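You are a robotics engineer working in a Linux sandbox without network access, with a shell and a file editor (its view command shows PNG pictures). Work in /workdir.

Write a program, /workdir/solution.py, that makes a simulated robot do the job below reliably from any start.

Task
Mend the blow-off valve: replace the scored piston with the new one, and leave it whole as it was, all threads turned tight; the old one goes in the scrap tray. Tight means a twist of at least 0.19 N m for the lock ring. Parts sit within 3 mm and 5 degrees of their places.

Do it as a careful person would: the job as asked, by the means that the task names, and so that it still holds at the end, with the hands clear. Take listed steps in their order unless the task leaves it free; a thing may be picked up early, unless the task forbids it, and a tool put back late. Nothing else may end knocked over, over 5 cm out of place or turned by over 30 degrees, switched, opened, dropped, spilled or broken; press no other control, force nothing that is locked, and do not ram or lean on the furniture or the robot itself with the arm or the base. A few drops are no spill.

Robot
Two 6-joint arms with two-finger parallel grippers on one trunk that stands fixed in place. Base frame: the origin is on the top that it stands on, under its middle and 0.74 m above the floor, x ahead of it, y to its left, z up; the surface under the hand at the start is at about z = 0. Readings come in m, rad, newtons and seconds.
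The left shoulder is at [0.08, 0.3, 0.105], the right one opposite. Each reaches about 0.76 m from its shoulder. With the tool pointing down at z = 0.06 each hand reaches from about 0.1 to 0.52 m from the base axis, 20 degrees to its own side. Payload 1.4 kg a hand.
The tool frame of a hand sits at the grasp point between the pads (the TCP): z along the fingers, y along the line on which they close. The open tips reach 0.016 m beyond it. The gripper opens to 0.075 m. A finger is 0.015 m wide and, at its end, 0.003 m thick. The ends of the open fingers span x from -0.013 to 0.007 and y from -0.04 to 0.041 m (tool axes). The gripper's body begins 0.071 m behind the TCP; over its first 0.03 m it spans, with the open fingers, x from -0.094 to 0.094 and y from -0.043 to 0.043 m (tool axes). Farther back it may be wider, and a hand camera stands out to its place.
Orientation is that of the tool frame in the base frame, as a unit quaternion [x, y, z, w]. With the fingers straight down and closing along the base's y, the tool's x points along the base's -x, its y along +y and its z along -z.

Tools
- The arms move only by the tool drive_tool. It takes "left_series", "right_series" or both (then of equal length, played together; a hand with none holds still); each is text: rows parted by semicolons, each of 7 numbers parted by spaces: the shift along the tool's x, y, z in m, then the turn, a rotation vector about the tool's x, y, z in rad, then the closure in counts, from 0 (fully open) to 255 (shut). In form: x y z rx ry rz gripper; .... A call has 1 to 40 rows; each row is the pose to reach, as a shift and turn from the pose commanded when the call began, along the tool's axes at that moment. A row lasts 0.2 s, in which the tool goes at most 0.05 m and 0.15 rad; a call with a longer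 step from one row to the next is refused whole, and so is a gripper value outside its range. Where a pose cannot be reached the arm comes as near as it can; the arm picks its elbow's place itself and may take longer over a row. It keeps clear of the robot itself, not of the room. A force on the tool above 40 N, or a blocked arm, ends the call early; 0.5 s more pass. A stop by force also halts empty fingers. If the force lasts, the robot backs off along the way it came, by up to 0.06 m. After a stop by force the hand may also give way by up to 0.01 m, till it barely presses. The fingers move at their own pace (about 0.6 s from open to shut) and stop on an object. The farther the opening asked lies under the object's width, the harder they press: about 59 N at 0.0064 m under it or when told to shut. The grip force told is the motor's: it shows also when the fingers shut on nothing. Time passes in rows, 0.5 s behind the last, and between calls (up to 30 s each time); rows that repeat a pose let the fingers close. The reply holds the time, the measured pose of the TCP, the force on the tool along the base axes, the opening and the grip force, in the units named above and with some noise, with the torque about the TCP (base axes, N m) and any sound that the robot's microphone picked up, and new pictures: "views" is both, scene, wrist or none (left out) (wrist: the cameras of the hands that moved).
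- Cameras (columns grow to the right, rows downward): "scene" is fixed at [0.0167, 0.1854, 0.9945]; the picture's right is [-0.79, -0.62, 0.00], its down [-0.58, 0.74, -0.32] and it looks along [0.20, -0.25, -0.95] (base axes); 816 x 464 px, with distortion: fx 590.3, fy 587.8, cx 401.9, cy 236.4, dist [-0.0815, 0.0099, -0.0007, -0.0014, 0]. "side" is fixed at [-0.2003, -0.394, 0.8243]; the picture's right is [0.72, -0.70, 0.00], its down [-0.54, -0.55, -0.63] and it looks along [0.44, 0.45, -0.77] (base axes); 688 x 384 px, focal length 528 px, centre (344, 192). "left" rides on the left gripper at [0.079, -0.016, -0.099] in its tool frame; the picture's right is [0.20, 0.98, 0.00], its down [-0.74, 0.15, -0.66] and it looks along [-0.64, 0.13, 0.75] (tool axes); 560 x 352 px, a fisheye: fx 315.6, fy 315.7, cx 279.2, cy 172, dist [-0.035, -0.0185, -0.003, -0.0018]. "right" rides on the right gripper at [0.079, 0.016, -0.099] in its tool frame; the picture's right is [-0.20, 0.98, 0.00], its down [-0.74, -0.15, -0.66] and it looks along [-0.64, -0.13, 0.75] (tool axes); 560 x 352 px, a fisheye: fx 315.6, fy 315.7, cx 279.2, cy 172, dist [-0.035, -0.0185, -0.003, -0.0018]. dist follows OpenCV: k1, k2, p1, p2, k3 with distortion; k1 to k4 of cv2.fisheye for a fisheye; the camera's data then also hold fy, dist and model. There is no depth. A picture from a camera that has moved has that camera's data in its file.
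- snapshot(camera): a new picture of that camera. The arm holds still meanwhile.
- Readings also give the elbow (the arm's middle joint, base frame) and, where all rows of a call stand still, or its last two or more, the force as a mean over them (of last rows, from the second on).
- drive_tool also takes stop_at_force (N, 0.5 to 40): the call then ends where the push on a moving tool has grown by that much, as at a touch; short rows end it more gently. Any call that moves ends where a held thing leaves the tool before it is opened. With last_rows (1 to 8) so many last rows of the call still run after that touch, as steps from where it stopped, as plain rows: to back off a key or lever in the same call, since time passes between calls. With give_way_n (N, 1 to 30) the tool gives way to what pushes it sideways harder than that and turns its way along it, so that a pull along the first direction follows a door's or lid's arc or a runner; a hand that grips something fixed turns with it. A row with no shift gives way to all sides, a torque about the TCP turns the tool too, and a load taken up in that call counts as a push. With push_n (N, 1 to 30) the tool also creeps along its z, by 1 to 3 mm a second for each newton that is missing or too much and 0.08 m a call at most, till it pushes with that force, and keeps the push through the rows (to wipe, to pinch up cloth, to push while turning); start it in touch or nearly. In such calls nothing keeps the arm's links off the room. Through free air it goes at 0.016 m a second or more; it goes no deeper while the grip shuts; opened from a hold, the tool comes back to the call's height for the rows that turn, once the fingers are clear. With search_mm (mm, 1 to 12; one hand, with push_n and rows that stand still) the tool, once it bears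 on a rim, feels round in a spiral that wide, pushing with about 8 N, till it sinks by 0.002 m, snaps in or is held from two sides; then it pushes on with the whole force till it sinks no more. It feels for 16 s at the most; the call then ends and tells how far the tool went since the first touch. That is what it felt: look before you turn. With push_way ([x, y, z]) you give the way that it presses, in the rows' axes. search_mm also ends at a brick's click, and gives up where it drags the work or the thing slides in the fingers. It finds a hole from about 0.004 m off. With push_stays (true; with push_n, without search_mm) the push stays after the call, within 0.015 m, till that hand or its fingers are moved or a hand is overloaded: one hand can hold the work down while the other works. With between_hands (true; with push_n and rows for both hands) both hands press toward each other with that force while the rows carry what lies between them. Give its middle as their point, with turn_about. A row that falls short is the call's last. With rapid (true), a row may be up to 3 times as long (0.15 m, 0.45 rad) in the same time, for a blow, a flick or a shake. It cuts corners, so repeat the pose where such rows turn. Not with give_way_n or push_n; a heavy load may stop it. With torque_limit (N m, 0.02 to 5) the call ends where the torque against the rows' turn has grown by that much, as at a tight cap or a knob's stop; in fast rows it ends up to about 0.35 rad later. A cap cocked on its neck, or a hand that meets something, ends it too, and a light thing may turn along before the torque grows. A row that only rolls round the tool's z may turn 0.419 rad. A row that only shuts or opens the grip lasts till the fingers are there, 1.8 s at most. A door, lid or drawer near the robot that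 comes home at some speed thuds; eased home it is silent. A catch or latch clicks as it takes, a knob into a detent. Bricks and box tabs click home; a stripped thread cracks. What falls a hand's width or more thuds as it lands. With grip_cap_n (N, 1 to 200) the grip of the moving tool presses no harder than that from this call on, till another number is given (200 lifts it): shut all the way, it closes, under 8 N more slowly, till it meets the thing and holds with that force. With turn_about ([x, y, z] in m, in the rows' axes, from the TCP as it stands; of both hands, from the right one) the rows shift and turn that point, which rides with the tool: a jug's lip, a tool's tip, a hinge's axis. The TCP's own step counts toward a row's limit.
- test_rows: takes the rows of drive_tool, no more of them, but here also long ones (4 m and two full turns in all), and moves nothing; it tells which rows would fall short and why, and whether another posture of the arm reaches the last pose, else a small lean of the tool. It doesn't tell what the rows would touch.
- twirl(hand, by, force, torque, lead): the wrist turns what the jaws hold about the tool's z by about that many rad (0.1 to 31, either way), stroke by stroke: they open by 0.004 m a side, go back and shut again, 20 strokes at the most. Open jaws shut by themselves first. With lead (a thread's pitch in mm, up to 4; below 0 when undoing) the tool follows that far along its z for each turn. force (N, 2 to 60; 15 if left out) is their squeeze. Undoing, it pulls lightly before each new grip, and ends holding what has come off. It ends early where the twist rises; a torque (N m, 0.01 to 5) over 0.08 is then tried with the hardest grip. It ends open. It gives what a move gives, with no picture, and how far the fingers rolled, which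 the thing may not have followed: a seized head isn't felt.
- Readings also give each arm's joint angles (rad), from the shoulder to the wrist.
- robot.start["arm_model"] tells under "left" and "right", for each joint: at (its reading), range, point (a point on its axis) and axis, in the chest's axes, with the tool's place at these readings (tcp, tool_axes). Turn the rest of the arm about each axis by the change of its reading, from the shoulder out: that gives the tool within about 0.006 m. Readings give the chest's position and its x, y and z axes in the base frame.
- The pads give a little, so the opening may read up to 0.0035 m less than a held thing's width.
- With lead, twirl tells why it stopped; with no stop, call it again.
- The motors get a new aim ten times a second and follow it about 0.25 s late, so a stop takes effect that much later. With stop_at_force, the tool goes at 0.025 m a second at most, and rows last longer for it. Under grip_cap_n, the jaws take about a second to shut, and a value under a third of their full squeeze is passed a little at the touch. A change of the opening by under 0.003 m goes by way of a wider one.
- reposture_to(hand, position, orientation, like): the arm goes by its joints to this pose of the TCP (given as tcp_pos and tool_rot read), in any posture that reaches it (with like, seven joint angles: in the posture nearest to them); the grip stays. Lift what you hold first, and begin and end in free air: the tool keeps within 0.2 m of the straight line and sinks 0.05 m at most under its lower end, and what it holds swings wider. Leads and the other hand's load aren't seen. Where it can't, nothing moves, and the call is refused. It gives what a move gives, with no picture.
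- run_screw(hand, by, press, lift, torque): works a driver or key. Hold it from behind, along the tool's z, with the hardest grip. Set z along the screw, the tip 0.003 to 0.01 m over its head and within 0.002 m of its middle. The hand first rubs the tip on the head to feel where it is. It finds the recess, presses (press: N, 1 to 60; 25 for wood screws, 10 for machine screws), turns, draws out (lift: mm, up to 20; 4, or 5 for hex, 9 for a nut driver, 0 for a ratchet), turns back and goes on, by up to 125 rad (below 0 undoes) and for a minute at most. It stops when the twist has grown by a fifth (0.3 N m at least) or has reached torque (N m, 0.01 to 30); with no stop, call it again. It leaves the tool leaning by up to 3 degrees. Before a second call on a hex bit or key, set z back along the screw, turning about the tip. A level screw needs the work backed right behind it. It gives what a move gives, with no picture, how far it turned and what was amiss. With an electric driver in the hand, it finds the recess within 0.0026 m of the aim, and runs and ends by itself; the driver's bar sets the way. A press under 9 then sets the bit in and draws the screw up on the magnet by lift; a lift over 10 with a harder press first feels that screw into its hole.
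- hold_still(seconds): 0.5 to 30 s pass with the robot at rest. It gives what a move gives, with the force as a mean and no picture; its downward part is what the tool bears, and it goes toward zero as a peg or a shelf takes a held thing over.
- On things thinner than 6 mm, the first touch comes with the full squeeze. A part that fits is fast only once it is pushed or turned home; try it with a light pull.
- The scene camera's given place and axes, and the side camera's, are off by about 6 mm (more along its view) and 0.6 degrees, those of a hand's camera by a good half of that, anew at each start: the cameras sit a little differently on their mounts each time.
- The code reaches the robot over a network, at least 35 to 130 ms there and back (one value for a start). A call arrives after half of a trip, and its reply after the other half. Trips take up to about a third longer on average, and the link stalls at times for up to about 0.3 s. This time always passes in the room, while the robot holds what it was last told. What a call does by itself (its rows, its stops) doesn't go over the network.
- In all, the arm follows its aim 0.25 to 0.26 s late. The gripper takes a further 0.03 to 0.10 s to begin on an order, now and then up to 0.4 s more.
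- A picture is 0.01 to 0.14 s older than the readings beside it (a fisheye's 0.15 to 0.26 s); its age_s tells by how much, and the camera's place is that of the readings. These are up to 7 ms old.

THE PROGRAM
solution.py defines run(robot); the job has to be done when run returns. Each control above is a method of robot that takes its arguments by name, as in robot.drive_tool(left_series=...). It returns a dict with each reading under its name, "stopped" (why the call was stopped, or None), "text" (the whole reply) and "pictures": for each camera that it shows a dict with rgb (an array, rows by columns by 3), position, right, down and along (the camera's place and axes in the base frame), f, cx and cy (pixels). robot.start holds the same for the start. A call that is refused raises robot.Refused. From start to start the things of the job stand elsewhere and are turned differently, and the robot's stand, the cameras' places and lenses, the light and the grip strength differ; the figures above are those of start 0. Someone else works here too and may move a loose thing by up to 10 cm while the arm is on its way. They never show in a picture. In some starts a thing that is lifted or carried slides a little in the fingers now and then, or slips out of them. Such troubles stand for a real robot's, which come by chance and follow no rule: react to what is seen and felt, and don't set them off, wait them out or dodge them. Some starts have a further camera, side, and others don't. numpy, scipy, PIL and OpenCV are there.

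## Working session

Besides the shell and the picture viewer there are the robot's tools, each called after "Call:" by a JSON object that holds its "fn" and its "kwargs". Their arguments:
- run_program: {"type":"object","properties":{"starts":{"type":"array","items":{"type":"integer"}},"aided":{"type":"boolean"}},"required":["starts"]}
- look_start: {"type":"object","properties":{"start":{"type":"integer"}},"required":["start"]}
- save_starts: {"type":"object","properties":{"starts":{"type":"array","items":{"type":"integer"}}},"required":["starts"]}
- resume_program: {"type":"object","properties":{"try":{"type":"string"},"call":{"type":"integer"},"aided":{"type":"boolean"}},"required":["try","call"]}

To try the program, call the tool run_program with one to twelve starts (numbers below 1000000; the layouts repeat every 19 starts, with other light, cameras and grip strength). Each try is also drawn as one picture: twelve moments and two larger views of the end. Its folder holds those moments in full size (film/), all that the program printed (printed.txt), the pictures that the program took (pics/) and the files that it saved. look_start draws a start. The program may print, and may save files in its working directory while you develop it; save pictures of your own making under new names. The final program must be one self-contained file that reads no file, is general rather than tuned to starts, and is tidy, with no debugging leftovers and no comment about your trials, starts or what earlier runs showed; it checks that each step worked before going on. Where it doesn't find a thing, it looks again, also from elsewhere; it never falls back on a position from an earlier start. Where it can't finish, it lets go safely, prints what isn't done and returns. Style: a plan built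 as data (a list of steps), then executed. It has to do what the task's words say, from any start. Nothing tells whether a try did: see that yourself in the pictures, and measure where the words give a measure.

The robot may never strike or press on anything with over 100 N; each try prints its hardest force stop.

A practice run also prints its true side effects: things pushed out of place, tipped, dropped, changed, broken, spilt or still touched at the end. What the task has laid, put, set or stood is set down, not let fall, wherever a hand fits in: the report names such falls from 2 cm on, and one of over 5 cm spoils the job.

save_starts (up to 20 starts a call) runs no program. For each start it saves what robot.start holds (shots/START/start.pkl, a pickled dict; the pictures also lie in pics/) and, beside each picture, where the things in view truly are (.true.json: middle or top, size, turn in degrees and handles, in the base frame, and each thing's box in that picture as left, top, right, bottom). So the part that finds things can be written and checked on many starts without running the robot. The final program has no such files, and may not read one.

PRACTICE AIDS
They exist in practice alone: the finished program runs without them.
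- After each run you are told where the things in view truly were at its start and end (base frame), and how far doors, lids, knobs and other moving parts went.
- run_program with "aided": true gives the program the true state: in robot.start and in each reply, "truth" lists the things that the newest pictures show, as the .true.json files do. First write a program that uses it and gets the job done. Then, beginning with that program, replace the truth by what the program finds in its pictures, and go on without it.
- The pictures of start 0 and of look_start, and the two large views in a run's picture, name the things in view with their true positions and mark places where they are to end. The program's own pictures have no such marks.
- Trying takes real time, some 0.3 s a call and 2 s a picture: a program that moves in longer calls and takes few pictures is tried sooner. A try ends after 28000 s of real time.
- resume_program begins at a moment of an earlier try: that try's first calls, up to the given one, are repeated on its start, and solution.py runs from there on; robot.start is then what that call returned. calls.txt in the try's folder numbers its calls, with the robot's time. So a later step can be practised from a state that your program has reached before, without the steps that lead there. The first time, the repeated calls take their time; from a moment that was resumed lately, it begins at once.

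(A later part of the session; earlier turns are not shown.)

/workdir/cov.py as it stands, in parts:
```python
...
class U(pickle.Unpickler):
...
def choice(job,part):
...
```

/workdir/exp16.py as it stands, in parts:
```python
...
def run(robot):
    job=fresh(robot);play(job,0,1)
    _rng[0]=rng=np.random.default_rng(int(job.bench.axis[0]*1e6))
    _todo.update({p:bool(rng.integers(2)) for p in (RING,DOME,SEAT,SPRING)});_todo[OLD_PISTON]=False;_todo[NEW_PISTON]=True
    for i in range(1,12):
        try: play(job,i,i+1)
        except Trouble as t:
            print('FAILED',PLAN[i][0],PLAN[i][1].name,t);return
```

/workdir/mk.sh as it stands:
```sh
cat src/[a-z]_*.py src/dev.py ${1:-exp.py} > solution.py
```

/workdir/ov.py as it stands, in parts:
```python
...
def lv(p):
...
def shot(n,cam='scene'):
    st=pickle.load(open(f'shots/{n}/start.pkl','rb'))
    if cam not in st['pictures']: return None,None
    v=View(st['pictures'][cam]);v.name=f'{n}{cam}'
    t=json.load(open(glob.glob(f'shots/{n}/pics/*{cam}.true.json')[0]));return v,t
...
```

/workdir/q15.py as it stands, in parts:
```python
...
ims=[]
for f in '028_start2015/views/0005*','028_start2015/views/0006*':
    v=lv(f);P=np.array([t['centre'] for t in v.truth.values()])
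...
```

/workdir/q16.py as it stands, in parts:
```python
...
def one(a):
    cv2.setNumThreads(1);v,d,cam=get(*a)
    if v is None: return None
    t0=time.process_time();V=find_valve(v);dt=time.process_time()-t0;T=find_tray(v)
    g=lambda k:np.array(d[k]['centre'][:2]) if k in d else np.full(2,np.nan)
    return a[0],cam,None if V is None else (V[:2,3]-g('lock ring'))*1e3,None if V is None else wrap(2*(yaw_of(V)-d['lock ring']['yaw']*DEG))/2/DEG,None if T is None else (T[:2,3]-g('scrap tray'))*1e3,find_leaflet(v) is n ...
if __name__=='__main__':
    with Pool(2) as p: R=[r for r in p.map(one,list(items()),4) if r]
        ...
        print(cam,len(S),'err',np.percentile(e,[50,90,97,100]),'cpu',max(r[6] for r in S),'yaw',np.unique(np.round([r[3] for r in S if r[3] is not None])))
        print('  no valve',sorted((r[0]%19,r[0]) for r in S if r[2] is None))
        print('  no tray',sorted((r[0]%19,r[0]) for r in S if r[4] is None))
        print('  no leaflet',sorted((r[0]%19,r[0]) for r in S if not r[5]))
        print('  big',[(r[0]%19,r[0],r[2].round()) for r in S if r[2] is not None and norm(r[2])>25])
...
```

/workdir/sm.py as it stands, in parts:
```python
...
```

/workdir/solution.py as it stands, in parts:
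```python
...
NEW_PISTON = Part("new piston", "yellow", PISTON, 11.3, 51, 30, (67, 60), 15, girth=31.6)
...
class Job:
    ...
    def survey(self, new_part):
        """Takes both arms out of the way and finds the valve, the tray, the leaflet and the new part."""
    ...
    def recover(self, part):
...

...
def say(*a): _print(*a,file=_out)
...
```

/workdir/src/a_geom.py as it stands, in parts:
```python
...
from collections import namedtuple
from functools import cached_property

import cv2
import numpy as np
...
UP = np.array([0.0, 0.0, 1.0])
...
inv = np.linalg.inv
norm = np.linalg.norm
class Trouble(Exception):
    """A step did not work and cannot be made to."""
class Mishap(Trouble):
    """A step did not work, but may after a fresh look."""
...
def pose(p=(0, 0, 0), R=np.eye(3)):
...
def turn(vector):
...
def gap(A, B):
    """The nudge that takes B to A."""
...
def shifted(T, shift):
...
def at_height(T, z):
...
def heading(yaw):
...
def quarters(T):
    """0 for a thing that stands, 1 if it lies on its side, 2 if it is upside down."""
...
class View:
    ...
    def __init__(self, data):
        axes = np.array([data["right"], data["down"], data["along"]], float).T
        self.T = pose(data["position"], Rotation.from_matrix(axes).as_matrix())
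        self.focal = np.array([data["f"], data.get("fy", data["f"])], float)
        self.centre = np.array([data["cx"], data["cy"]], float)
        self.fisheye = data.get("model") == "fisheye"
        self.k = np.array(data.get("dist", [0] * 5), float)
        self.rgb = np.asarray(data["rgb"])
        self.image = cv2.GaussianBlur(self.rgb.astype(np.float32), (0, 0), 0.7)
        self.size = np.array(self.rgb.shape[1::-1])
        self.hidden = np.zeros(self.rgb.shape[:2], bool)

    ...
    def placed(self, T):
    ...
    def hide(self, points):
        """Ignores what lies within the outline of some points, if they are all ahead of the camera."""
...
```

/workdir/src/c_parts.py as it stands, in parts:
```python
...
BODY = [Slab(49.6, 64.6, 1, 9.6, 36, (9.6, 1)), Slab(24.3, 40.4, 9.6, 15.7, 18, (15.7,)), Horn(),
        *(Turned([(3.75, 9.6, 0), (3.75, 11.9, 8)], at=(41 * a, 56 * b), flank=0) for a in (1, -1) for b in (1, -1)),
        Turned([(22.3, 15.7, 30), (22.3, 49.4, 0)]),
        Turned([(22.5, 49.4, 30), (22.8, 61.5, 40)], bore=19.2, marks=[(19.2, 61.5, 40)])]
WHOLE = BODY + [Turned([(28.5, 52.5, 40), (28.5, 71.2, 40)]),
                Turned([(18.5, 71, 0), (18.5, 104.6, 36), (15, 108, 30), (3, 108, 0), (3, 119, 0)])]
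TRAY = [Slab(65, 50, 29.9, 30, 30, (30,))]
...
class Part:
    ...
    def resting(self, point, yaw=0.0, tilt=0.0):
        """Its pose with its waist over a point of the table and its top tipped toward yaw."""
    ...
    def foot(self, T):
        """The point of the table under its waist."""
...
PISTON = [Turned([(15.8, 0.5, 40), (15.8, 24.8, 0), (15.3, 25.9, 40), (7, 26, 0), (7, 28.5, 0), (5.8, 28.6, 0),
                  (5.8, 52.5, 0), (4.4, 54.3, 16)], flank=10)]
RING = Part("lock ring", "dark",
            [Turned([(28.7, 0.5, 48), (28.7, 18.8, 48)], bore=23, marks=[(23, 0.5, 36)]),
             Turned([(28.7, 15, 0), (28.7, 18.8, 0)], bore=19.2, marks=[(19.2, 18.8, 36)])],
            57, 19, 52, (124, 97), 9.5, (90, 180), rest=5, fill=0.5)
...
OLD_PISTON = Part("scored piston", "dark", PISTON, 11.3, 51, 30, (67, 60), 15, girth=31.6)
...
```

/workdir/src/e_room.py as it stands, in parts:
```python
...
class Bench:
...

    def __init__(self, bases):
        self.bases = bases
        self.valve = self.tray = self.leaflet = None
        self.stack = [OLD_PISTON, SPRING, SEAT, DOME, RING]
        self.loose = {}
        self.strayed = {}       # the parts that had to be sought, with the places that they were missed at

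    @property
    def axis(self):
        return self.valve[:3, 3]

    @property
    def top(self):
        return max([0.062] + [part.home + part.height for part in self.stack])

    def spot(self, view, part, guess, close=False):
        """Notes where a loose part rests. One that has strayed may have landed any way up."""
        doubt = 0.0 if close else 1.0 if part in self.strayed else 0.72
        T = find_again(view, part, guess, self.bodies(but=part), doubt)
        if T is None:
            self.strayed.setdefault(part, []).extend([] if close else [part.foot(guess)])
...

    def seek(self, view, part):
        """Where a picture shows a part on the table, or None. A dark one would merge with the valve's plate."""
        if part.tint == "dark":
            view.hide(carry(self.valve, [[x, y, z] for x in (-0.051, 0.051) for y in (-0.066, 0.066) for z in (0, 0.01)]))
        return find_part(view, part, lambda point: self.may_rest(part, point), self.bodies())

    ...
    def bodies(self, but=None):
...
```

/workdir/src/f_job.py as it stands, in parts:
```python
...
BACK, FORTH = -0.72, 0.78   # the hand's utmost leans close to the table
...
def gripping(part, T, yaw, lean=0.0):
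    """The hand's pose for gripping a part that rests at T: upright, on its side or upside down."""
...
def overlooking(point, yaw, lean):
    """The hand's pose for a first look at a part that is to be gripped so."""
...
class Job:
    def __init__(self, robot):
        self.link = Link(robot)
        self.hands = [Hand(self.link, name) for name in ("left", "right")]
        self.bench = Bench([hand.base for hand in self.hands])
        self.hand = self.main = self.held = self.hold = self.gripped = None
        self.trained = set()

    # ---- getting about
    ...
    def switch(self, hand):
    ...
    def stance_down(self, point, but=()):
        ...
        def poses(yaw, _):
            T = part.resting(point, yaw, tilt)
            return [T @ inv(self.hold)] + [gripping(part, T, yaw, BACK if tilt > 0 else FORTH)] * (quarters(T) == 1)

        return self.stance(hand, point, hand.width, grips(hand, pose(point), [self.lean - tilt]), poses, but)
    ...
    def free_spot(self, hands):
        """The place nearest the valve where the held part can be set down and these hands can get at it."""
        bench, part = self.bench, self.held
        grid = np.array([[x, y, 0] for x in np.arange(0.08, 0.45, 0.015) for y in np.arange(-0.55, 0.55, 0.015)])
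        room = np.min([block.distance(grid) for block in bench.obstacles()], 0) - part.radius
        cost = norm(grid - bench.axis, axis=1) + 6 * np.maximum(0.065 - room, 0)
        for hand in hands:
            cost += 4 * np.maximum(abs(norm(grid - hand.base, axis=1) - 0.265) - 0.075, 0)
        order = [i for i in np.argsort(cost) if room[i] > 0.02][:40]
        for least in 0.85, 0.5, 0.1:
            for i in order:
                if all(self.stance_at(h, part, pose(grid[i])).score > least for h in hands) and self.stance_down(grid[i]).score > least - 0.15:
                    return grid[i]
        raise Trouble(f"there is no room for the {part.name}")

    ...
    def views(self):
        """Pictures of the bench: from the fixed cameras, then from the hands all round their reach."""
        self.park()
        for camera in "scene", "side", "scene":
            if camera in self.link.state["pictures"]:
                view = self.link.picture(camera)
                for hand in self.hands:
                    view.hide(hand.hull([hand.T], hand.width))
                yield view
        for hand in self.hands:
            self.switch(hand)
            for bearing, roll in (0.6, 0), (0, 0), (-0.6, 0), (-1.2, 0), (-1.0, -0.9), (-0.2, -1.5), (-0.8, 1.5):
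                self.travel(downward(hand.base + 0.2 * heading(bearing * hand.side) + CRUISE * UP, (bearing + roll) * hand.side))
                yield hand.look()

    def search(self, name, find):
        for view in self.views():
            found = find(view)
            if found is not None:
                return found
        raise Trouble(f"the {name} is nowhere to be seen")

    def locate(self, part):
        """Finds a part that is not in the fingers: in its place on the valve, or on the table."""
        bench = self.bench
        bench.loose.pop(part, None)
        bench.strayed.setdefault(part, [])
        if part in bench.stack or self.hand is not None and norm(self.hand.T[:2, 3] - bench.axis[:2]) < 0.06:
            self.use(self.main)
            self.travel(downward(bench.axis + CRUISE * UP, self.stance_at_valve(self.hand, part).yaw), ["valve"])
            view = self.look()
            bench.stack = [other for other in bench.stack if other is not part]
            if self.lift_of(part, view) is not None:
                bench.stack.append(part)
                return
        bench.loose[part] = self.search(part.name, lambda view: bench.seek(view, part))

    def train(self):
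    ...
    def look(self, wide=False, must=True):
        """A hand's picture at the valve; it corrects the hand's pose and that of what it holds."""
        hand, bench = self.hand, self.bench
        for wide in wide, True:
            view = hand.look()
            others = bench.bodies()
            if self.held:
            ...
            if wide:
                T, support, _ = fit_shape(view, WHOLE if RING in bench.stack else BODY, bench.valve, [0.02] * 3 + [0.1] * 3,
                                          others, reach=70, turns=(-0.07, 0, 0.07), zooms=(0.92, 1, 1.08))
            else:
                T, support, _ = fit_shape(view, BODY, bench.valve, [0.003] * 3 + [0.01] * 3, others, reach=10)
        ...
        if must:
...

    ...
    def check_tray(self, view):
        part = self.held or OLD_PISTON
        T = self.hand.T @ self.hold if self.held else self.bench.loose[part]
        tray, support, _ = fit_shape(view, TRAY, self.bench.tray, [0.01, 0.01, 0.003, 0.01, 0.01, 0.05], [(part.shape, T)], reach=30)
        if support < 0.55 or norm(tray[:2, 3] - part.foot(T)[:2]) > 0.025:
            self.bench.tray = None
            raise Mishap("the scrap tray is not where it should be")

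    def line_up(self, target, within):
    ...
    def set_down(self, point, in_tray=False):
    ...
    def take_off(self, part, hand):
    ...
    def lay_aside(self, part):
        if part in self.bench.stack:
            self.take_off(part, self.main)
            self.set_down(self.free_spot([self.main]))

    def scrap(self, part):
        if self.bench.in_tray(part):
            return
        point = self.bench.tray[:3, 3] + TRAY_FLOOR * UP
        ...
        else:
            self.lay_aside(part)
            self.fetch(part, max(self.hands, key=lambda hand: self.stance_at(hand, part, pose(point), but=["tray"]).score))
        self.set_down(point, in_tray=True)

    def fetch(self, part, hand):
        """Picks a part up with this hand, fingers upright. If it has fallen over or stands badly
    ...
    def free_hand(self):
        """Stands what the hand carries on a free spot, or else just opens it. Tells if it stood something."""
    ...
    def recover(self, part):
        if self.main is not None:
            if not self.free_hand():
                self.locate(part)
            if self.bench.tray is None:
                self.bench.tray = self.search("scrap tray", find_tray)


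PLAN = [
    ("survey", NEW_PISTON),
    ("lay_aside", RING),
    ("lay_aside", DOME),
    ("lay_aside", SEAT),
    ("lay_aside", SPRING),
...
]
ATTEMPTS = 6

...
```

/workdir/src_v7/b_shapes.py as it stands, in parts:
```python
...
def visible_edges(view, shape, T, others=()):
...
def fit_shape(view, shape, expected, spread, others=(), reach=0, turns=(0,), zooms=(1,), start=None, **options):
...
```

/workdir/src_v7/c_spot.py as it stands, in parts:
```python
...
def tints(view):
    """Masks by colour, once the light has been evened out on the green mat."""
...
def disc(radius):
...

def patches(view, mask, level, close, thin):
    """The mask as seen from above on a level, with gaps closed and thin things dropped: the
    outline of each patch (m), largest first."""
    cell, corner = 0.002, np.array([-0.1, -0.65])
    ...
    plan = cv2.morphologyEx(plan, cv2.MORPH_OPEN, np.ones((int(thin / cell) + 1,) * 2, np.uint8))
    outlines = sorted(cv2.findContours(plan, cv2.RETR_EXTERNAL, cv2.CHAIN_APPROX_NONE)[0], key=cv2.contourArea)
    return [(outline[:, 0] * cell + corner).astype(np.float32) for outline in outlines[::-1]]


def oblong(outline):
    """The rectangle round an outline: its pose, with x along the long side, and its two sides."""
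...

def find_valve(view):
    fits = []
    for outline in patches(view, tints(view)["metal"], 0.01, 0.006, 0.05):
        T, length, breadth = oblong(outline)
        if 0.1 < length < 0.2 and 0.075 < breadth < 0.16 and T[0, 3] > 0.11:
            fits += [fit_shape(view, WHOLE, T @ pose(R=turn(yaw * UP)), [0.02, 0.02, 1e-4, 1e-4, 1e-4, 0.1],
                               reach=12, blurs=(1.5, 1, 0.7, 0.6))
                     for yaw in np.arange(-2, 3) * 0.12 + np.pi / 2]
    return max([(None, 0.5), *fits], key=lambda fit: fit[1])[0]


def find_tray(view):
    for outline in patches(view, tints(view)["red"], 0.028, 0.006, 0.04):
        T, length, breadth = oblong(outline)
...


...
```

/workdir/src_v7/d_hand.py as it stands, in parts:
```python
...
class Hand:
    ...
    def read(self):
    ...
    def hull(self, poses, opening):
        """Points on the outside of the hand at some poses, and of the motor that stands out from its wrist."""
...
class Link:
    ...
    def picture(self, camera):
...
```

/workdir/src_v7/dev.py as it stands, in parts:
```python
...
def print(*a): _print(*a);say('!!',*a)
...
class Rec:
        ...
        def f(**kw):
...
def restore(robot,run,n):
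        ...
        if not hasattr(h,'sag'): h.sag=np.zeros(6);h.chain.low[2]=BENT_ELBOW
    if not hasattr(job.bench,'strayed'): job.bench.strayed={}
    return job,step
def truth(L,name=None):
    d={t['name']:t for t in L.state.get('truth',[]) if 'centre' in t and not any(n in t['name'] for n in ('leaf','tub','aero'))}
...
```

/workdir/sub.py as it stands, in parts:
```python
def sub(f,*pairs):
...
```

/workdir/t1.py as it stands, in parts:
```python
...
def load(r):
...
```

```bash
cd /workdir; cat > q17.py <<'E'
from ov import *
v=lv('028_start2015/views/0005*')
for o in patches(v, tints(v)["metal"], 0.01, 0.006, 0.05):
    T,l,b=oblong(o);print(T[:2,3],'%.3f %.3f'%(l,b))
for yaw in -0.1,0,0.1:
    T,s,_=fit_shape(v,WHOLE,pose([.182,.116,0],turn(yaw*UP)),[0.02,0.02,1e-4,1e-4,1e-4,0.1],reach=12,blurs=(1.5,1,.7,.6));print(T[:3,3],s)
E=[]
for n in sorted(int(x) for x in os.listdir('shots')):
    p=pickle.load(open(f'shots/{n}/start.pkl','rb'))['pictures'];s=p['scene'];E.append([*s['position'],s['f'],'side' in p])
E=np.array(E);print(np.percentile(E,[0,10,50,90,100],axis=0),E[:,4].mean(),v.eye,v.focal)
V=np.array([[*x['centre'][:2],x['yaw']] for n in range(19) for x in shot(n)[1]['things'] if x['name']=='lock ring']);print(V.min(0),V.max(0),V[:,2])
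E
python3 q17.py
```

```text
[ 0.35 -0.  ] 1.298 0.898
[0.19 0.47] 0.512 0.159
[0.09 0.1 ] 0.284 0.200
[0.18 0.12 0.  ] 0.7464746635267769
[0.18 0.12 0.  ] 0.7471517645278958
[0.18 0.12 0.  ] 0.74665087416783
[[ -0.29  -0.28   0.63 336.4    1.  ]
 [ -0.14  -0.11   0.97 492.36   1.  ]
 [ -0.03   0.03   1.01 583.1    1.  ]
 [  0.17   0.13   1.08 590.3    1.  ]
 [  0.32   0.21   1.36 590.3    1.  ]] 1.0 [-0.29 -0.03  1.31] [590.3 587.8]
[  0.17  -0.07 -90.  ] [  0.32   0.13 -90.  ] [-90. -90. -90. -90. -90. -90. -90. -90. -90. -90. -90. -90. -90. -90. -90. -90. -90. -90. -90.]
```

```bash
cd /workdir; python3 - <<'E'
from sub import sub
sub('src/f_job.py',('''                view = self.link.picture(camera)
                for hand in self.hands:
                    view.hide(hand.hull([hand.T], hand.width))
                yield view
''','''                yield self.bench.aligned(self.link.picture(camera))
'''),
('''    def search(self, name, find):
        for view in self.views():
''','''    def search(self, name, find, skip=0):
        for view in islice(self.views(), skip, None):
'''),
('''        bench.loose[part] = self.search(part.name, lambda view: bench.seek(view, part))
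''','''        bench.loose[part] = self.search(part.name, lambda view: bench.seek(view, part), skip=len(bench.strayed[part][2:]))
'''),
('''        for view in self.views():
            for name, find in ("valve", find_valve), ("tray", find_tray), ("leaflet", find_leaflet):
                if getattr(bench, name) is None:
                    setattr(bench, name, find(view))
            if bench.valve is not None and bench.tray is not None and (bench.leaflet is not None or view.fisheye):
                break
        else:
            raise Trouble("the valve or the scrap tray is nowhere to be seen")
        self.main = min(self.hands, key=lambda hand: norm(hand.base - bench.axis))
''','''        bench.valve = self.search("valve", find_valve)
        bench.leaflet = next(filter(None, map(find_leaflet, islice(self.views(), 2))), None)
        bench.tray = self.search("scrap tray", find_tray)
        self.main = min(self.hands, key=lambda hand: norm(hand.base - bench.axis))
'''))
sub('src/a_geom.py',('from functools import cached_property\n','from functools import cached_property\nfrom itertools import islice\n'))
sub('src/e_room.py',('''    def seek(self, view, part):''','''    def aligned(self, view):
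        """A fixed camera's picture, shifted so that it shows the valve where that is known to stand."""
        if self.valve is None:
            return view
        T, support, _ = fit_valve(view, WHOLE if RING in self.stack else BODY, self.valve, 30, self.bodies())
        return view.placed(shifted(view.T, (self.axis - T[:3, 3]) * (support > 0.55)))

    def seek(self, view, part):'''))
sub('src/c_spot.py',('''def patches(view, mask, level, close, thin):
    """The mask as seen from above on a level, with gaps closed and thin things dropped: the
    outline of each patch (m), largest first."""''','''def patches(view, mask, level, close, thin, shrink=0.0):
    """The mask as seen from above on a level, with gaps closed, thin things dropped and the rest
    shrunk: the outline of each patch (m), largest first."""'''),
('''    outlines = sorted(cv2.findContours(plan, ''','''    plan = cv2.erode(plan, disc(shrink / cell))
    outlines = sorted(cv2.findContours(plan, '''),
('''def find_valve(view):
    fits = []
    for outline in patches(view, tints(view)["metal"], 0.01, 0.006, 0.05):
        T, length, breadth = oblong(outline)
        if 0.1 < length < 0.2 and 0.075 < breadth < 0.16 and T[0, 3] > 0.11:
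            fits += [fit_shape(view, WHOLE, T @ pose(R=turn(yaw * UP)), [0.02, 0.02, 1e-4, 1e-4, 1e-4, 0.1],
                               reach=12, blurs=(1.5, 1, 0.7, 0.6))
                     for yaw in np.arange(-2, 3) * 0.12 + np.pi / 2]
    return max([(None, 0.5), *fits], key=lambda fit: fit[1])[0]
''','''def fit_valve(view, shape, guess, reach, others=()):
    return fit_shape(view, shape, guess, [0.03, 0.03, 1e-4, 1e-4, 1e-4, 0.1], others, reach=reach, blurs=(1.5, 1, 0.7, 0.6))


def find_valve(view):
    fits = []
    for outline in patches(view, tints(view)["metal"], 0.01, 0.006, 0, shrink=0.038):
        T, length, _ = oblong(outline)
        if length < 0.13 and T[0, 3] > 0.1 and norm(T[:3, 3]) < 0.6:
            fits += [fit_valve(view, WHOLE, pose(T[:3, 3], turn(yaw * UP)), 16) for yaw in np.arange(-13, 13) * np.pi / 26]
    return max([(None, 0.55), *fits], key=lambda fit: fit[1])[0]
'''))
E
cat >> q16.py <<'E'
E
python3 - <<'E'
s=open('/workdir/q16.py').read()
s=s.replace("    return a[0],cam,None if V","    sup=0 if V is None else fit_valve(v,WHOLE,V,0)[1]\n    return a[0],cam,None if V").replace("is not None,dt\n","is not None,dt,sup\n")
s=s.replace("        print('  no valve'","        print('  support',np.percentile([r[7] for r in S if r[7]],[0,2,10,50]))\n        print('  no valve'").replace("        print('  no tray'","        if cam=='scene': print('  no tray'").replace("        print('  no leaflet'","        if cam=='scene': print('  no leaflet'")
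open('/workdir/q16.py','w').write(s)
E
time python3 q16.py
```

```text
Still running in the background as job /tmp/bash_jobs.1000/cb44d77fd3c5 (pid 11205).
```

```bash
cd /workdir; J=/tmp/bash_jobs.1000/cb44d77fd3c5; for i in $(seq 55); do [ -f $J/rc ] && break; sleep 10; done; cat $J/rc $J/stdout $J/stderr; grep -n "islice" src/*.py
```

```text
0
scene 148 err [ 8.4  16.59 18.92 40.6 ] cpu 26.787817448 yaw [-90. -89.  89.  90.]
  support [0.64 0.7  0.72 0.77]
  no valve []
  no tray []
  no leaflet []
  big [(1, 2015, array([18., 36.]))]
side 80 err [  7.61  15.52  19.19 336.27] cpu 33.229400904 yaw [-90. -89. -87.  80.  88.  89.  90.]
  support [0.56 0.74 0.77 0.8 ]
  no valve [(2, 5018), (3, 3), (3, 5019), (8, 5005), (8, 5024), (16, 5013), (16, 5051), (18, 5015)]
  big [(16, 16, array([248., 227.]))]
layouts with side [0, 1, 2, 3, 4, 5, 6, 7, 8, 9, 10, 11, 12, 13, 14, 15, 16, 17, 18]

real	11m43.946s
user	22m42.:00s
sys	0m12.937s
src/a_geom.py:10:from itertools import islice
src/f_job.py:168:        for view in islice(self.views(), skip, None):
src/f_job.py:482:        bench.leaflet = next(filter(None, map(find_leaflet, islice(self.views(), 2))), None)
```

```bash
cd /workdir; python3 - <<'E'
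from sub import sub
sub('src/c_spot.py',('''    fits = []
    for outline in patches(view, tints(view)["metal"], 0.01, 0.006, 0, shrink=0.038):
        T, length, _ = oblong(outline)
        if length < 0.13 and T[0, 3] > 0.1 and norm(T[:3, 3]) < 0.6:
            fits += [fit_valve(view, WHOLE, pose(T[:3, 3], turn(yaw * UP)), 16) for yaw in np.arange(-13, 13) * np.pi / 26]
    return max([(None, 0.55), *fits], key=lambda fit: fit[1])[0]
''','''    cores = map(oblong, patches(view, tints(view)["metal"], 0.01, 0.006, 0, shrink=0.038))
    spots = [T[:3, 3] for T, length, _ in cores if length < 0.13 and T[0, 3] > 0.1 and norm(T[:3, 3]) < 0.6]
    best = None, 0.6
    for yaw in sorted(np.arange(-13, 13) * np.pi / 26, key=abs):
        best = max([best, *(fit_valve(view, WHOLE, pose(spot, turn(yaw * UP)), 16) for spot in spots)], key=lambda fit: fit[1])
        if best[1] > 0.7:
            break
    return best[0]
'''))
E
cat > q18.py <<'E'
"first look at the valve with larger errors"
from ov import *
from multiprocessing import Pool
SP=[0.02]*3+[0.1]*3;K=dict(turns=(-0.07,0,0.07),zooms=(0.92,1,1.08))
def one(r):
    cv2.setNumThreads(1)
    v=lv(sorted(glob.glob(r+'/views/00[01]*_[lr]_.pkl'))[0]);V=v.V
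    T0,s0,_=fit_shape(v,WHOLE,V,SP,reach=70,**K);rng=np.random.default_rng(len(r)+int(r[-2:]));out=[]
    for d in 0.045,0.06,0.08:
        for a in rng.uniform(0,7)+np.arange(3)*2.1:
            G=shifted(V,(T0[:3,3]-V[:3,3])*[1,1,0]+d*heading(a))
            ok=lambda f:2*(f[1]>0.5 and norm(gap(f[0],T0)[:3])>0.004)+(f[1]>0.5 and norm(gap(f[0],T0)[:3])<=0.004)
            A=fit_shape(v,WHOLE,G,SP,reach=70,**K);B=fit_shape(v,WHOLE,G,SP,reach=130,**K);C=fit_shape(v,WHOLE,G,SP,reach=30,start=B[0],**K)
            out.append((d,ok(A),ok(B),ok(C)))
    return out
if __name__=='__main__':
    with Pool(2) as p: R=np.array(sum(p.map(one,sorted(glob.glob('runs/02[18]_*'))),[]))
    for d in 0.045,0.06,0.08: print(d,(R[R[:,0]==d,1:]==1).mean(0),'wrong',(R[R[:,0]==d,1:]==2).mean(0))
E
time timeout 550 python3 q18.py
```

```text
0.045 [0.85 0.85 0.92] wrong [0.06 0.06 0.07]
0.06 [0.6  0.6  0.75] wrong [0.19 0.19 0.14]
0.08 [0.18 0.29 0.44] wrong [0.08 0.25 0.22]
real	0m56.917s
user	1m49.409s
sys	0m1.719s
```

```bash
cd /workdir; python3 - <<'E'
from sub import sub
sub('src/c_spot.py',('''def find_tray(view):''','''def find_nearby(view, shape, expected, others):
    """The pose of the valve in a picture from a hand that may be several centimetres off, and its support."""
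    best = expected, 0.0
    for shift in [0 * UP] + [reach * heading(a) for reach in (0.04, 0.08) for a in np.arange(8) * np.pi / 4]:
        fit = fit_shape(view, shape, shifted(expected, shift), [0.02] * 3 + [0.1] * 3, others,
                        reach=70, turns=(-0.07, 0, 0.07), zooms=(0.92, 1, 1.08))
        best = max(best, fit[:2], key=lambda fit: fit[1])
        if best[1] > 0.72:
            break
    return best


def find_tray(view):'''))
sub('src/f_job.py',('''                T, support, _ = fit_shape(view, WHOLE if RING in bench.stack else BODY, bench.valve, [0.02] * 3 + [0.1] * 3,
                                          others, reach=70, turns=(-0.07, 0, 0.07), zooms=(0.92, 1, 1.08))
''','''                T, support = find_nearby(view, bench.shape, bench.valve, others)
'''))
sub('src/e_room.py',('''fit_valve(view, WHOLE if RING in self.stack else BODY, self.valve''','''fit_valve(view, self.shape, self.valve'''),
('''    @property
    def top(self):''','''    @property
    def shape(self):
        return WHOLE if RING in self.stack else BODY

    @property
    def top(self):'''))
sub('q18.py',("            A=fit_shape(v,WHOLE,G,SP,reach=70,**K);B=fit_shape(v,WHOLE,G,SP,reach=130,**K);C=fit_shape(v,WHOLE,G,SP,reach=30,start=B[0],**K)\n            out.append((d,ok(A),ok(B),ok(C)))","            A=find_nearby(v,WHOLE,G,[]);out.append((d,ok(A)))\n            if ok(A)!=1: print(r,d,'%.2f %.2f'%(s0,A[1]),gap(A[0],T0)*[1e3,1e3,1e3,57,57,57])"))
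E
time timeout 570 python3 q18.py
```

```text
runs/021_start58 0.08 0.77 0.85 [151.35  19.17  42.56  -5.18   9.51 -13.17]
0.045 [1.] wrong [0.]
0.06 [1.] wrong [0.]
0.08 [0.99] wrong [0.01]
real	0m49.503s
user	1m33.112s
sys	0m1.254s
```

```bash
cd /workdir; python3 - <<'E'
from sub import sub
sub('src/c_spot.py',('''def find_nearby(view, shape, expected, others):
    """The pose of the valve in a picture from a hand that may be several centimetres off, and its support."""
    best = expected, 0.0
    for shift in [0 * UP] + [reach * heading(a) for reach in (0.04, 0.08) for a in np.arange(8) * np.pi / 4]:
        fit = fit_shape(view, shape, shifted(expected, shift), [0.02] * 3 + [0.1] * 3, others,
                        reach=70, turns=(-0.07, 0, 0.07), zooms=(0.92, 1, 1.08))
        best = max(best, fit[:2], key=lambda fit: fit[1])
        if best[1] > 0.72:
''','''def find_nearby(view, shape, expected, others, distances):
    """The valve's pose in a picture from a hand that may be far off, and its support.
    It is sought where it is expected, and then all round that at some distances."""
    best, least = (expected, 0.0), len(visible_edges(view, shape, expected, others)[0]) / 2
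    for shift in [0 * UP] + [distance * heading(a) for distance in distances for a in np.arange(8) * np.pi / 4]:
        T, support, _ = fit_shape(view, shape, shifted(expected, shift), [0.02] * 3 + [0.1] * 3, others,
                                  reach=70, turns=(-0.07, 0, 0.07), zooms=(0.92, 1, 1.08))
        if support > best[1] and len(visible_edges(view, shape, T, others)[0]) > least:
            best = T, support
        if best[1] > 0.72:
'''))
sub('src/f_job.py',('find_nearby(view, bench.shape, bench.valve, others)','find_nearby(view, bench.shape, bench.valve, others, () if hand.name in self.trained else (0.04, 0.08))'))
sub('q18.py',('find_nearby(v,WHOLE,G,[])','find_nearby(v,WHOLE,G,[],(.04,.08))'))
E
time timeout 570 python3 q18.py
cat > q19.py <<'E'
"alignment of fixed views on the valve, at any stage, with added camera errors"
from ov import *
import cov,re
from multiprocessing import Pool
def one(d):
    cv2.setNumThreads(1);out=[]
    kept=sorted(int(x) for x in re.findall(r'kept (\d+)',open(d+'/out.txt').read()));fs=sorted(glob.glob(d+'/views/*_s*e.pkl'))
    fs=[f for f in fs if int(os.path.basename(f)[:4])>kept[1]]
    for f in fs[::max(1,len(fs)//6)]:
        n=int(os.path.basename(f)[:4]);job,step=cov.U(open(f'{d}/state_{max(k for k in kept if k<n)}.pkl','rb')).load();b=job.bench
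        part=cov.PLAN[step][1];b.loose.pop(part,None);b.stack=[p for p in b.stack if p is not part]
        v=lv(f);r=[]
        for e in [0,0,0],[.03,.02,0],[-.01,-.035,0]:
            w=v.placed(shifted(v.T,np.array(e)));T,s,_=cov.fit_valve(w,b.shape,b.valve,30,b.bodies());r.append((s,(T[:2,3]-b.axis[:2]-e[:2])*1e3))
        out.append('%s %d %s'%(f[5:],len(b.stack),' | '.join('%.2f %s'%(s,x.round()) for s,x in r)) if min(x[0] for x in r)<0.6 or max(norm(x[1]-r[0][1]) for x in r)>3 or ('scene' in f and norm(r[0][1])>3) else 'ok')
    return out
if __name__=='__main__':
    with Pool(2) as p: R=sum(p.map(one,sorted(glob.glob('runs/02[78]_*'))),[])
    print(len(R),R.count('ok'));print('\n'.join(r for r in R if r!='ok'))
E
time timeout 400 python3 q19.py
```

```text
0.045 [1.] wrong [0.]
0.06 [1.] wrong [0.]
0.08 [1.] wrong [0.]
147 143
028_start2015/views/0165_scene.pkl 0 0.72 [18. 29.] | 0.72 [18. 29.] | 0.72 [18. 29.]
028_start2015/views/0174_scene.pkl 0 0.73 [18. 29.] | 0.72 [18. 29.] | 0.73 [18. 29.]
028_start2015/views/0183_scene.pkl 0 0.73 [18. 29.] | 0.73 [18. 29.] | 0.73 [18. 29.]
028_start2015/views/0216_scene.pkl 0 0.73 [18. 29.] | 0.72 [18. 29.] | 0.73 [18. 29.]
real	0m46.433s
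user	1m28.233s
sys	0m1.156s

real	0m44.114s
user	1m15.422s
sys	0m9.918s
```

```bash
cd /workdir; python3 - <<'E'
from sub import sub
sub('src/f_job.py',('''        part = self.held or OLD_PISTON
        T = self.hand.T @ self.hold if self.held else self.bench.loose[part]
        tray, support, _ = fit_shape(view, TRAY, self.bench.tray, [0.01, 0.01, 0.003, 0.01, 0.01, 0.05], [(part.shape, T)], reach=30)
        if support < 0.55 or norm(tray[:2, 3] - part.foot(T)[:2]) > 0.025:
            self.bench.tray = None
            raise Mishap("the scrap tray is not where it should be")
''','''        """The scored piston, held or not, must be over the middle of the tray."""
        hand, bench = self.hand, self.bench
        T = hand.T @ self.hold if self.held else bench.loose[OLD_PISTON]
        tray, support, _ = fit_shape(view, TRAY, bench.tray, [0.01, 0.01, 0.003, 0.01, 0.01, 0.05], [(PISTON, T)], reach=30)
        if support < 0.55 or norm(tray[:2, 3] - OLD_PISTON.foot(T)[:2]) > 0.025:
            bench.tray = at_height(tray, 0) if support > 0.55 else self.search("scrap tray", find_tray)
            self.switch(hand)
            raise Mishap("the scrap tray is not where it should be")
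'''),
('''        if self.main is not None:
            if not self.free_hand():
                self.locate(part)
            if self.bench.tray is None:
                self.bench.tray = self.search("scrap tray", find_tray)
''','''        """Gets the part standing or finds it. If it fell, it may have knocked the tray."""
        if self.main is not None and not self.free_hand():
            self.locate(part)
            tray = find_tray(next(self.views())) if part in self.bench.loose else None
            if tray is not None:
                self.bench.tray = tray
'''),
('''        if part in self.bench.stack:
            self.take_off(part, self.main)
            self.set_down(self.free_spot([self.main]))
''','''        if part in self.bench.stack:
            self.take_off(part, self.main)
        elif part in self.bench.strayed:
            self.fetch(part, self.main)
        if self.held:
            self.set_down(self.free_spot([self.main]))
'''),
('''            self.lay_aside(part)
            self.fetch(part, max(''','''            if part in self.bench.stack:
                self.lay_aside(part)
            self.fetch(part, max('''),
('''            T = part.resting(point, yaw, tilt)
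            return [T @ inv(self.hold)] + [gripping(part, T, yaw, BACK if tilt > 0 else FORTH)] * (quarters(T) == 1)
''','''            T, lean = part.resting(point, yaw, tilt), BACK if tilt > 0 else FORTH
            return [T @ inv(self.hold)] + [gripping(part, T, yaw, lean), overlooking(point, yaw, lean)] * (quarters(T) == 1)
'''),
('''        """The place nearest the valve where the held part can be set down and these hands can get at it."""''',
'''        """The place nearest the valve where the held part can be set down and these hands can get at it.
        A part that has to be set down again gets another place."""'''),
('''        order = [i for i in np.argsort(cost) if room[i] > 0.02][:40]
''','''        for spot in self.spots.setdefault(part, []):
            cost += 0.12 * (norm(grid - spot, axis=1) < 0.04)
        order = [i for i in np.argsort(cost) if room[i] > 0.02][:40]
'''),
('''                    return grid[i]
''','''                    self.spots[part].append(grid[i])
                    return grid[i]
'''),
('''        self.trained = set()
''','''        self.trained, self.spots = set(), {}
'''),
('ATTEMPTS = 6','ATTEMPTS = 8'))
sub('cov.py',("            if not hasattr(job.bench,'strayed'): job.bench.strayed={}\n","            if not hasattr(job.bench,'strayed'): job.bench.strayed={}\n            job.spots={}\n"))
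sub('src/dev.py',("    return job,step\n","    if not hasattr(job,'spots'): job.spots={}\n    return job,step\n"))
E
time python3 sm.py | cut -c1-170; cat > q20.py <<'E'
from ov import *
import re
E=[]
for f in sorted(glob.glob('runs/02[78]_*/views/*_scene.pkl')):
    v=lv(f);T=find_tray(v);t=v.truth.get('scrap tray')
    E.append(T is not None)
    if T is None: print(f)
print(len(E),sum(E))
E
python3 q20.py
```

```text
0 r [ 0.35 -0.29] 1.00 v1.00 [ 0.08 -0.1 ] 0.91 v1.00 [ 0.3  -0.13] 0.94 v1.00 [0.11 0.04] 0.90 v1.00 | old r 1.00 new r 0.82
1 l [0.24 0.38] 1.00 v1.00 [0.24 0.22] 0.97 v1.00 [0.35 0.41] 1.00 v1.00 [0.26 0.04] 0.94 v1.00 | old l 1.00 new l 0.94
2 r [ 0.35 -0.26] 1.00 v1.00 [ 0.08 -0.1 ] 0.91 v1.00 [ 0.26 -0.34] 1.00 v1.00 [0.11 0.05] 0.99 v1.00 | old r 1.00 new r 0.97
3 l [0.17 0.04] 1.00 v1.00 [0.2  0.16] 1.00 v1.00 [0.36 0.17] 1.00 v0.91 [0.29 0.16] 0.97 v1.00 | old r 0.88 new l 1.00
4 l [0.11 0.1 ] 0.97 v1.00 [ 0.14 -0.01] 1.00 v1.00 [0.28 0.25] 1.00 v1.00 [0.3  0.17] 1.00 v1.00 | old r 1.00 new l 1.00
5 l [0.26 0.29] 1.00 v1.00 [0.34 0.38] 1.00 v1.00 [0.35 0.25] 0.97 v1.00 [0.12 0.02] 1.00 v1.00 | old l 1.00 new l 1.00
6 l [0.24 0.19] 1.00 v1.00 [0.32 0.13] 1.00 v1.00 [0.3  0.28] 1.00 v1.00 [ 0.11 -0.04] 0.99 v1.00 | old r 1.00 new l 1.00
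7 l [0.15 0.11] 1.00 v1.00 [0.3  0.29] 1.00 v1.00 [ 0.15 -0.01] 1.00 v1.00 [0.4  0.34] 1.00 v1.00 | old l 1.00 new l 1.00
8 l [0.12 0.1 ] 1.00 v1.00 [0.28 0.23] 1.00 v1.00 [ 0.14 -0.01] 1.00 v1.00 [0.36 0.2 ] 1.00 v1.00 | old l 0.85 new l 1.00
9 r [ 0.17 -0.07] 1.00 v1.00 [0.14 0.04] 1.00 v1.00 [ 0.2  -0.16] 1.00 v1.00 [0.22 0.01] 0.94 v1.00 | old r 1.00 new l 0.77
10 l [0.15 0.08] 1.00 v1.00 [0.3  0.25] 1.00 v1.00 [ 0.15 -0.02] 1.00 v1.00 [0.22 0.2 ] 1.00 v1.00 | old l 0.82 new l 0.39
11 l [0.17 0.05] 1.00 v1.00 [0.32 0.25] 1.00 v1.00 [0.23 0.22] 0.94 v1.00 [0.2  0.14] 0.94 v1.00 | old l 0.85 new l 0.97
12 l [0.17 0.04] 1.00 v1.00 [0.3  0.19] 1.00 v1.00 [0.2  0.14] 1.00 v0.94 [0.1  0.11] 0.97 v1.00 | old r 0.88 new l 1.00
13 l [0.24 0.25] 1.00 v1.00 [0.24 0.37] 1.00 v1.00 [0.32 0.07] 0.97 v1.00 [0.1  0.11] 0.87 v1.00 | old l 1.00 new l 0.40
14 r [ 0.11 -0.1 ] 0.97 v1.00 [0.14 0.02] 1.00 v1.00 [ 0.34 -0.34] 1.00 v1.00 [ 0.35 -0.14] 0.90 v1.00 | old r 1.00 new r 0.94
15 l [0.26 0.23] 1.00 v1.00 [0.08 0.11] 0.89 v1.00 [0.34 0.16] 0.92 v1.00 [0.11 0.02] 0.84 v1.00 | old l 0.88 new l 0.97
16 r [ 0.18 -0.07] 0.97 v1.00 [0.14 0.04] 1.00 v1.00 [ 0.2  -0.17] 1.00 v1.00 [ 0.08 -0.11] 0.94 v1.00 | old r 1.00 new l 0.69
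17 l [0.17 0.13] 0.97 v1.00 [0.32 0.25] 1.00 v1.00 [0.23 0.22] 0.94 v1.00 [ 0.14 -0.01] 1.00 v1.00 | old l 0.82 new l 1.00
18 l [0.24 0.35] 1.00 v1.00 [0.08 0.11] 0.94 v1.00 [0.32 0.08] 0.94 v1.00 [0.32 0.16] 0.94 v1.00 | old l 1.00 new l 1.00
runs/028_start2014/views/0158_scene.pkl
runs/028_start2014/views/0185_scene.pkl
runs/028_start2014/views/0235_scene.pkl
runs/028_start2014/views/0640_scene.pkl
runs/028_start2016/views/0154_scene.pkl
runs/028_start2016/views/0185_scene.pkl
runs/028_start2016/views/0341_scene.pkl
runs/028_start2016/views/0403_scene.pkl
runs/028_start2016/views/0409_scene.pkl
runs/028_start2016/views/0418_scene.pkl
runs/028_start2016/views/0424_scene.pkl
runs/028_start2016/views/0426_scene.pkl
runs/028_start2016/views/0438_scene.pkl
runs/028_start2016/views/0440_scene.pkl
runs/028_start2017/views/0167_scene.pkl
runs/028_start2017/views/0185_scene.pkl
runs/028_start2017/views/0232_scene.pkl
runs/028_start2017/views/0263_scene.pkl
runs/028_start2018/views/0173_scene.pkl
runs/028_start2018/views/0190_scene.pkl
runs/028_start2018/views/0295_scene.pkl
runs/028_start2018/views/0297_scene.pkl
runs/028_start2018/views/0321_scene.pkl
runs/028_start2018/views/0323_scene.pkl
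runs/028_start2018/views/0347_scene.pkl
runs/028_start2018/views/0349_scene.pkl
runs/028_start2022/views/0209_scene.pkl
runs/028_start2022/views/0329_scene.pkl
175 147
real	0m9.698s
user	0m9.846s
sys	0m0.024s
```

```bash
cd /workdir; cat > q20.py <<'E'
from ov import *
import collections
def ft(view,close,thin):
    for outline in patches(view, tints(view)["red"], 0.028, close, thin):
        T, length, breadth = oblong(outline)
        if 0.115 < length < 0.165 and 0.085 < breadth < 0.135:
            return fit_shape(view, TRAY, T, [0.01, 0.01, 1e-4, 1e-4, 1e-4, 0.05], blurs=(2.5, 1.5, 1))[:2]
    return None
C=collections.Counter()
def views():
    for f in sorted(glob.glob('runs/02[178]_*/views/*_s*e.pkl')): yield lv(f),f[-9:-4]
    for n in os.listdir('shots'): yield shot(int(n))[0],'start'
for v,k in views():
    for a in (0.006,0.04),(0.014,0.04),(0.02,0.04),(0.02,0.05):
        r=ft(v,*a);C[k,a,'none' if r is None else 'weak' if r[1]<0.6 else 'ok']+=1
for k in sorted(C): print(k,C[k])
E
time python3 q20.py
```

```text
('_side', (0.006, 0.04), 'none') 25
('_side', (0.006, 0.04), 'ok') 28
('_side', (0.014, 0.04), 'none') 20
('_side', (0.014, 0.04), 'ok') 33
('_side', (0.02, 0.04), 'none') 20
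('_side', (0.02, 0.04), 'ok') 33
('_side', (0.02, 0.05), 'none') 20
('_side', (0.02, 0.05), 'ok') 33
('scene', (0.006, 0.04), 'none') 32
('scene', (0.006, 0.04), 'ok') 171
('scene', (0.014, 0.04), 'ok') 203
('scene', (0.02, 0.04), 'ok') 203
('scene', (0.02, 0.05), 'ok') 203
('start', (0.006, 0.04), 'ok') 79
('start', (0.014, 0.04), 'ok') 79
('start', (0.02, 0.04), 'ok') 79
('start', (0.02, 0.05), 'ok') 79
real	1m18.921s
user	1m5.223s
sys	0m16.487s
```

```bash
cd /workdir; python3 - <<'E'
from sub import sub
sub('src/c_spot.py',('tints(view)["red"], 0.028, 0.006, 0.04)','tints(view)["red"], 0.028, 0.02, 0.05)'))
s=open('exp16.py').read()
s=s.replace('''    for i in range(1,12):
''','''    if rng.integers(2):
        del _todo[OLD_PISTON];sd=Job.set_down;once=[rng.choice([0.04,0.09])]
        def set_down(job,point,in_tray=False):
            if in_tray and once:
                b=job.bench;d=once.pop()*heading(np.pi/2*np.sign(b.tray[1,3]-b.axis[1])+rng.uniform(-1,1));say('DROP (none) tray belief moved by',d*1e3)
                b.tray=shifted(b.tray,d);point=point+d
            return sd(job,point,in_tray)
        Job.set_down=set_down
    for i in range(1,12):
''')
open('exp17.py','w').write(s)
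E
sh mk.sh exp17.py; python3 und.py solution.py; cp -r src src_v8; cat > sm2.py <<'E'
"offline smoke test of the survey with a fake robot"
from ov import *
for n in 5017,5003:
    st=pickle.load(open(f'shots/{n}/start.pkl','rb'))
    class R:
        start=st;Refused=KeyError
        def snapshot(s,camera): return {'pictures':{camera:st['pictures'][camera]}}
        def drive_tool(s,**k): return {'stopped':None,'text':''}
        test_rows=drive_tool
    j=Job(R());j.survey(NEW_PISTON);b=j.bench;print(b.axis,b.tray[:3,3],b.leaflet,b.loose[NEW_PISTON][:3,3],j.main.name)
    j.recover(NEW_PISTON);print(b.tray[:3,3])
E
time python3 sm2.py
```

```text
set()
[0.17 0.08 0.  ] [ 0.16 -0.11 -0.  ] [array([ 0.31, -0.1 ], dtype=float32), array([0.34, 0.25], dtype=float32)] [0.17 0.2  0.  ] left
[ 0.16 -0.11 -0.  ]
[0.22 0.03 0.  ] [ 0.21 -0.16 -0.  ] [array([ 0.41, -0.16], dtype=float32), array([0.42, 0.26], dtype=float32)] [0.16 0.14 0.  ] left
[ 0.21 -0.16 -0.  ]
real	0m8.453s
user	0m7.991s
sys	0m0.683s
```

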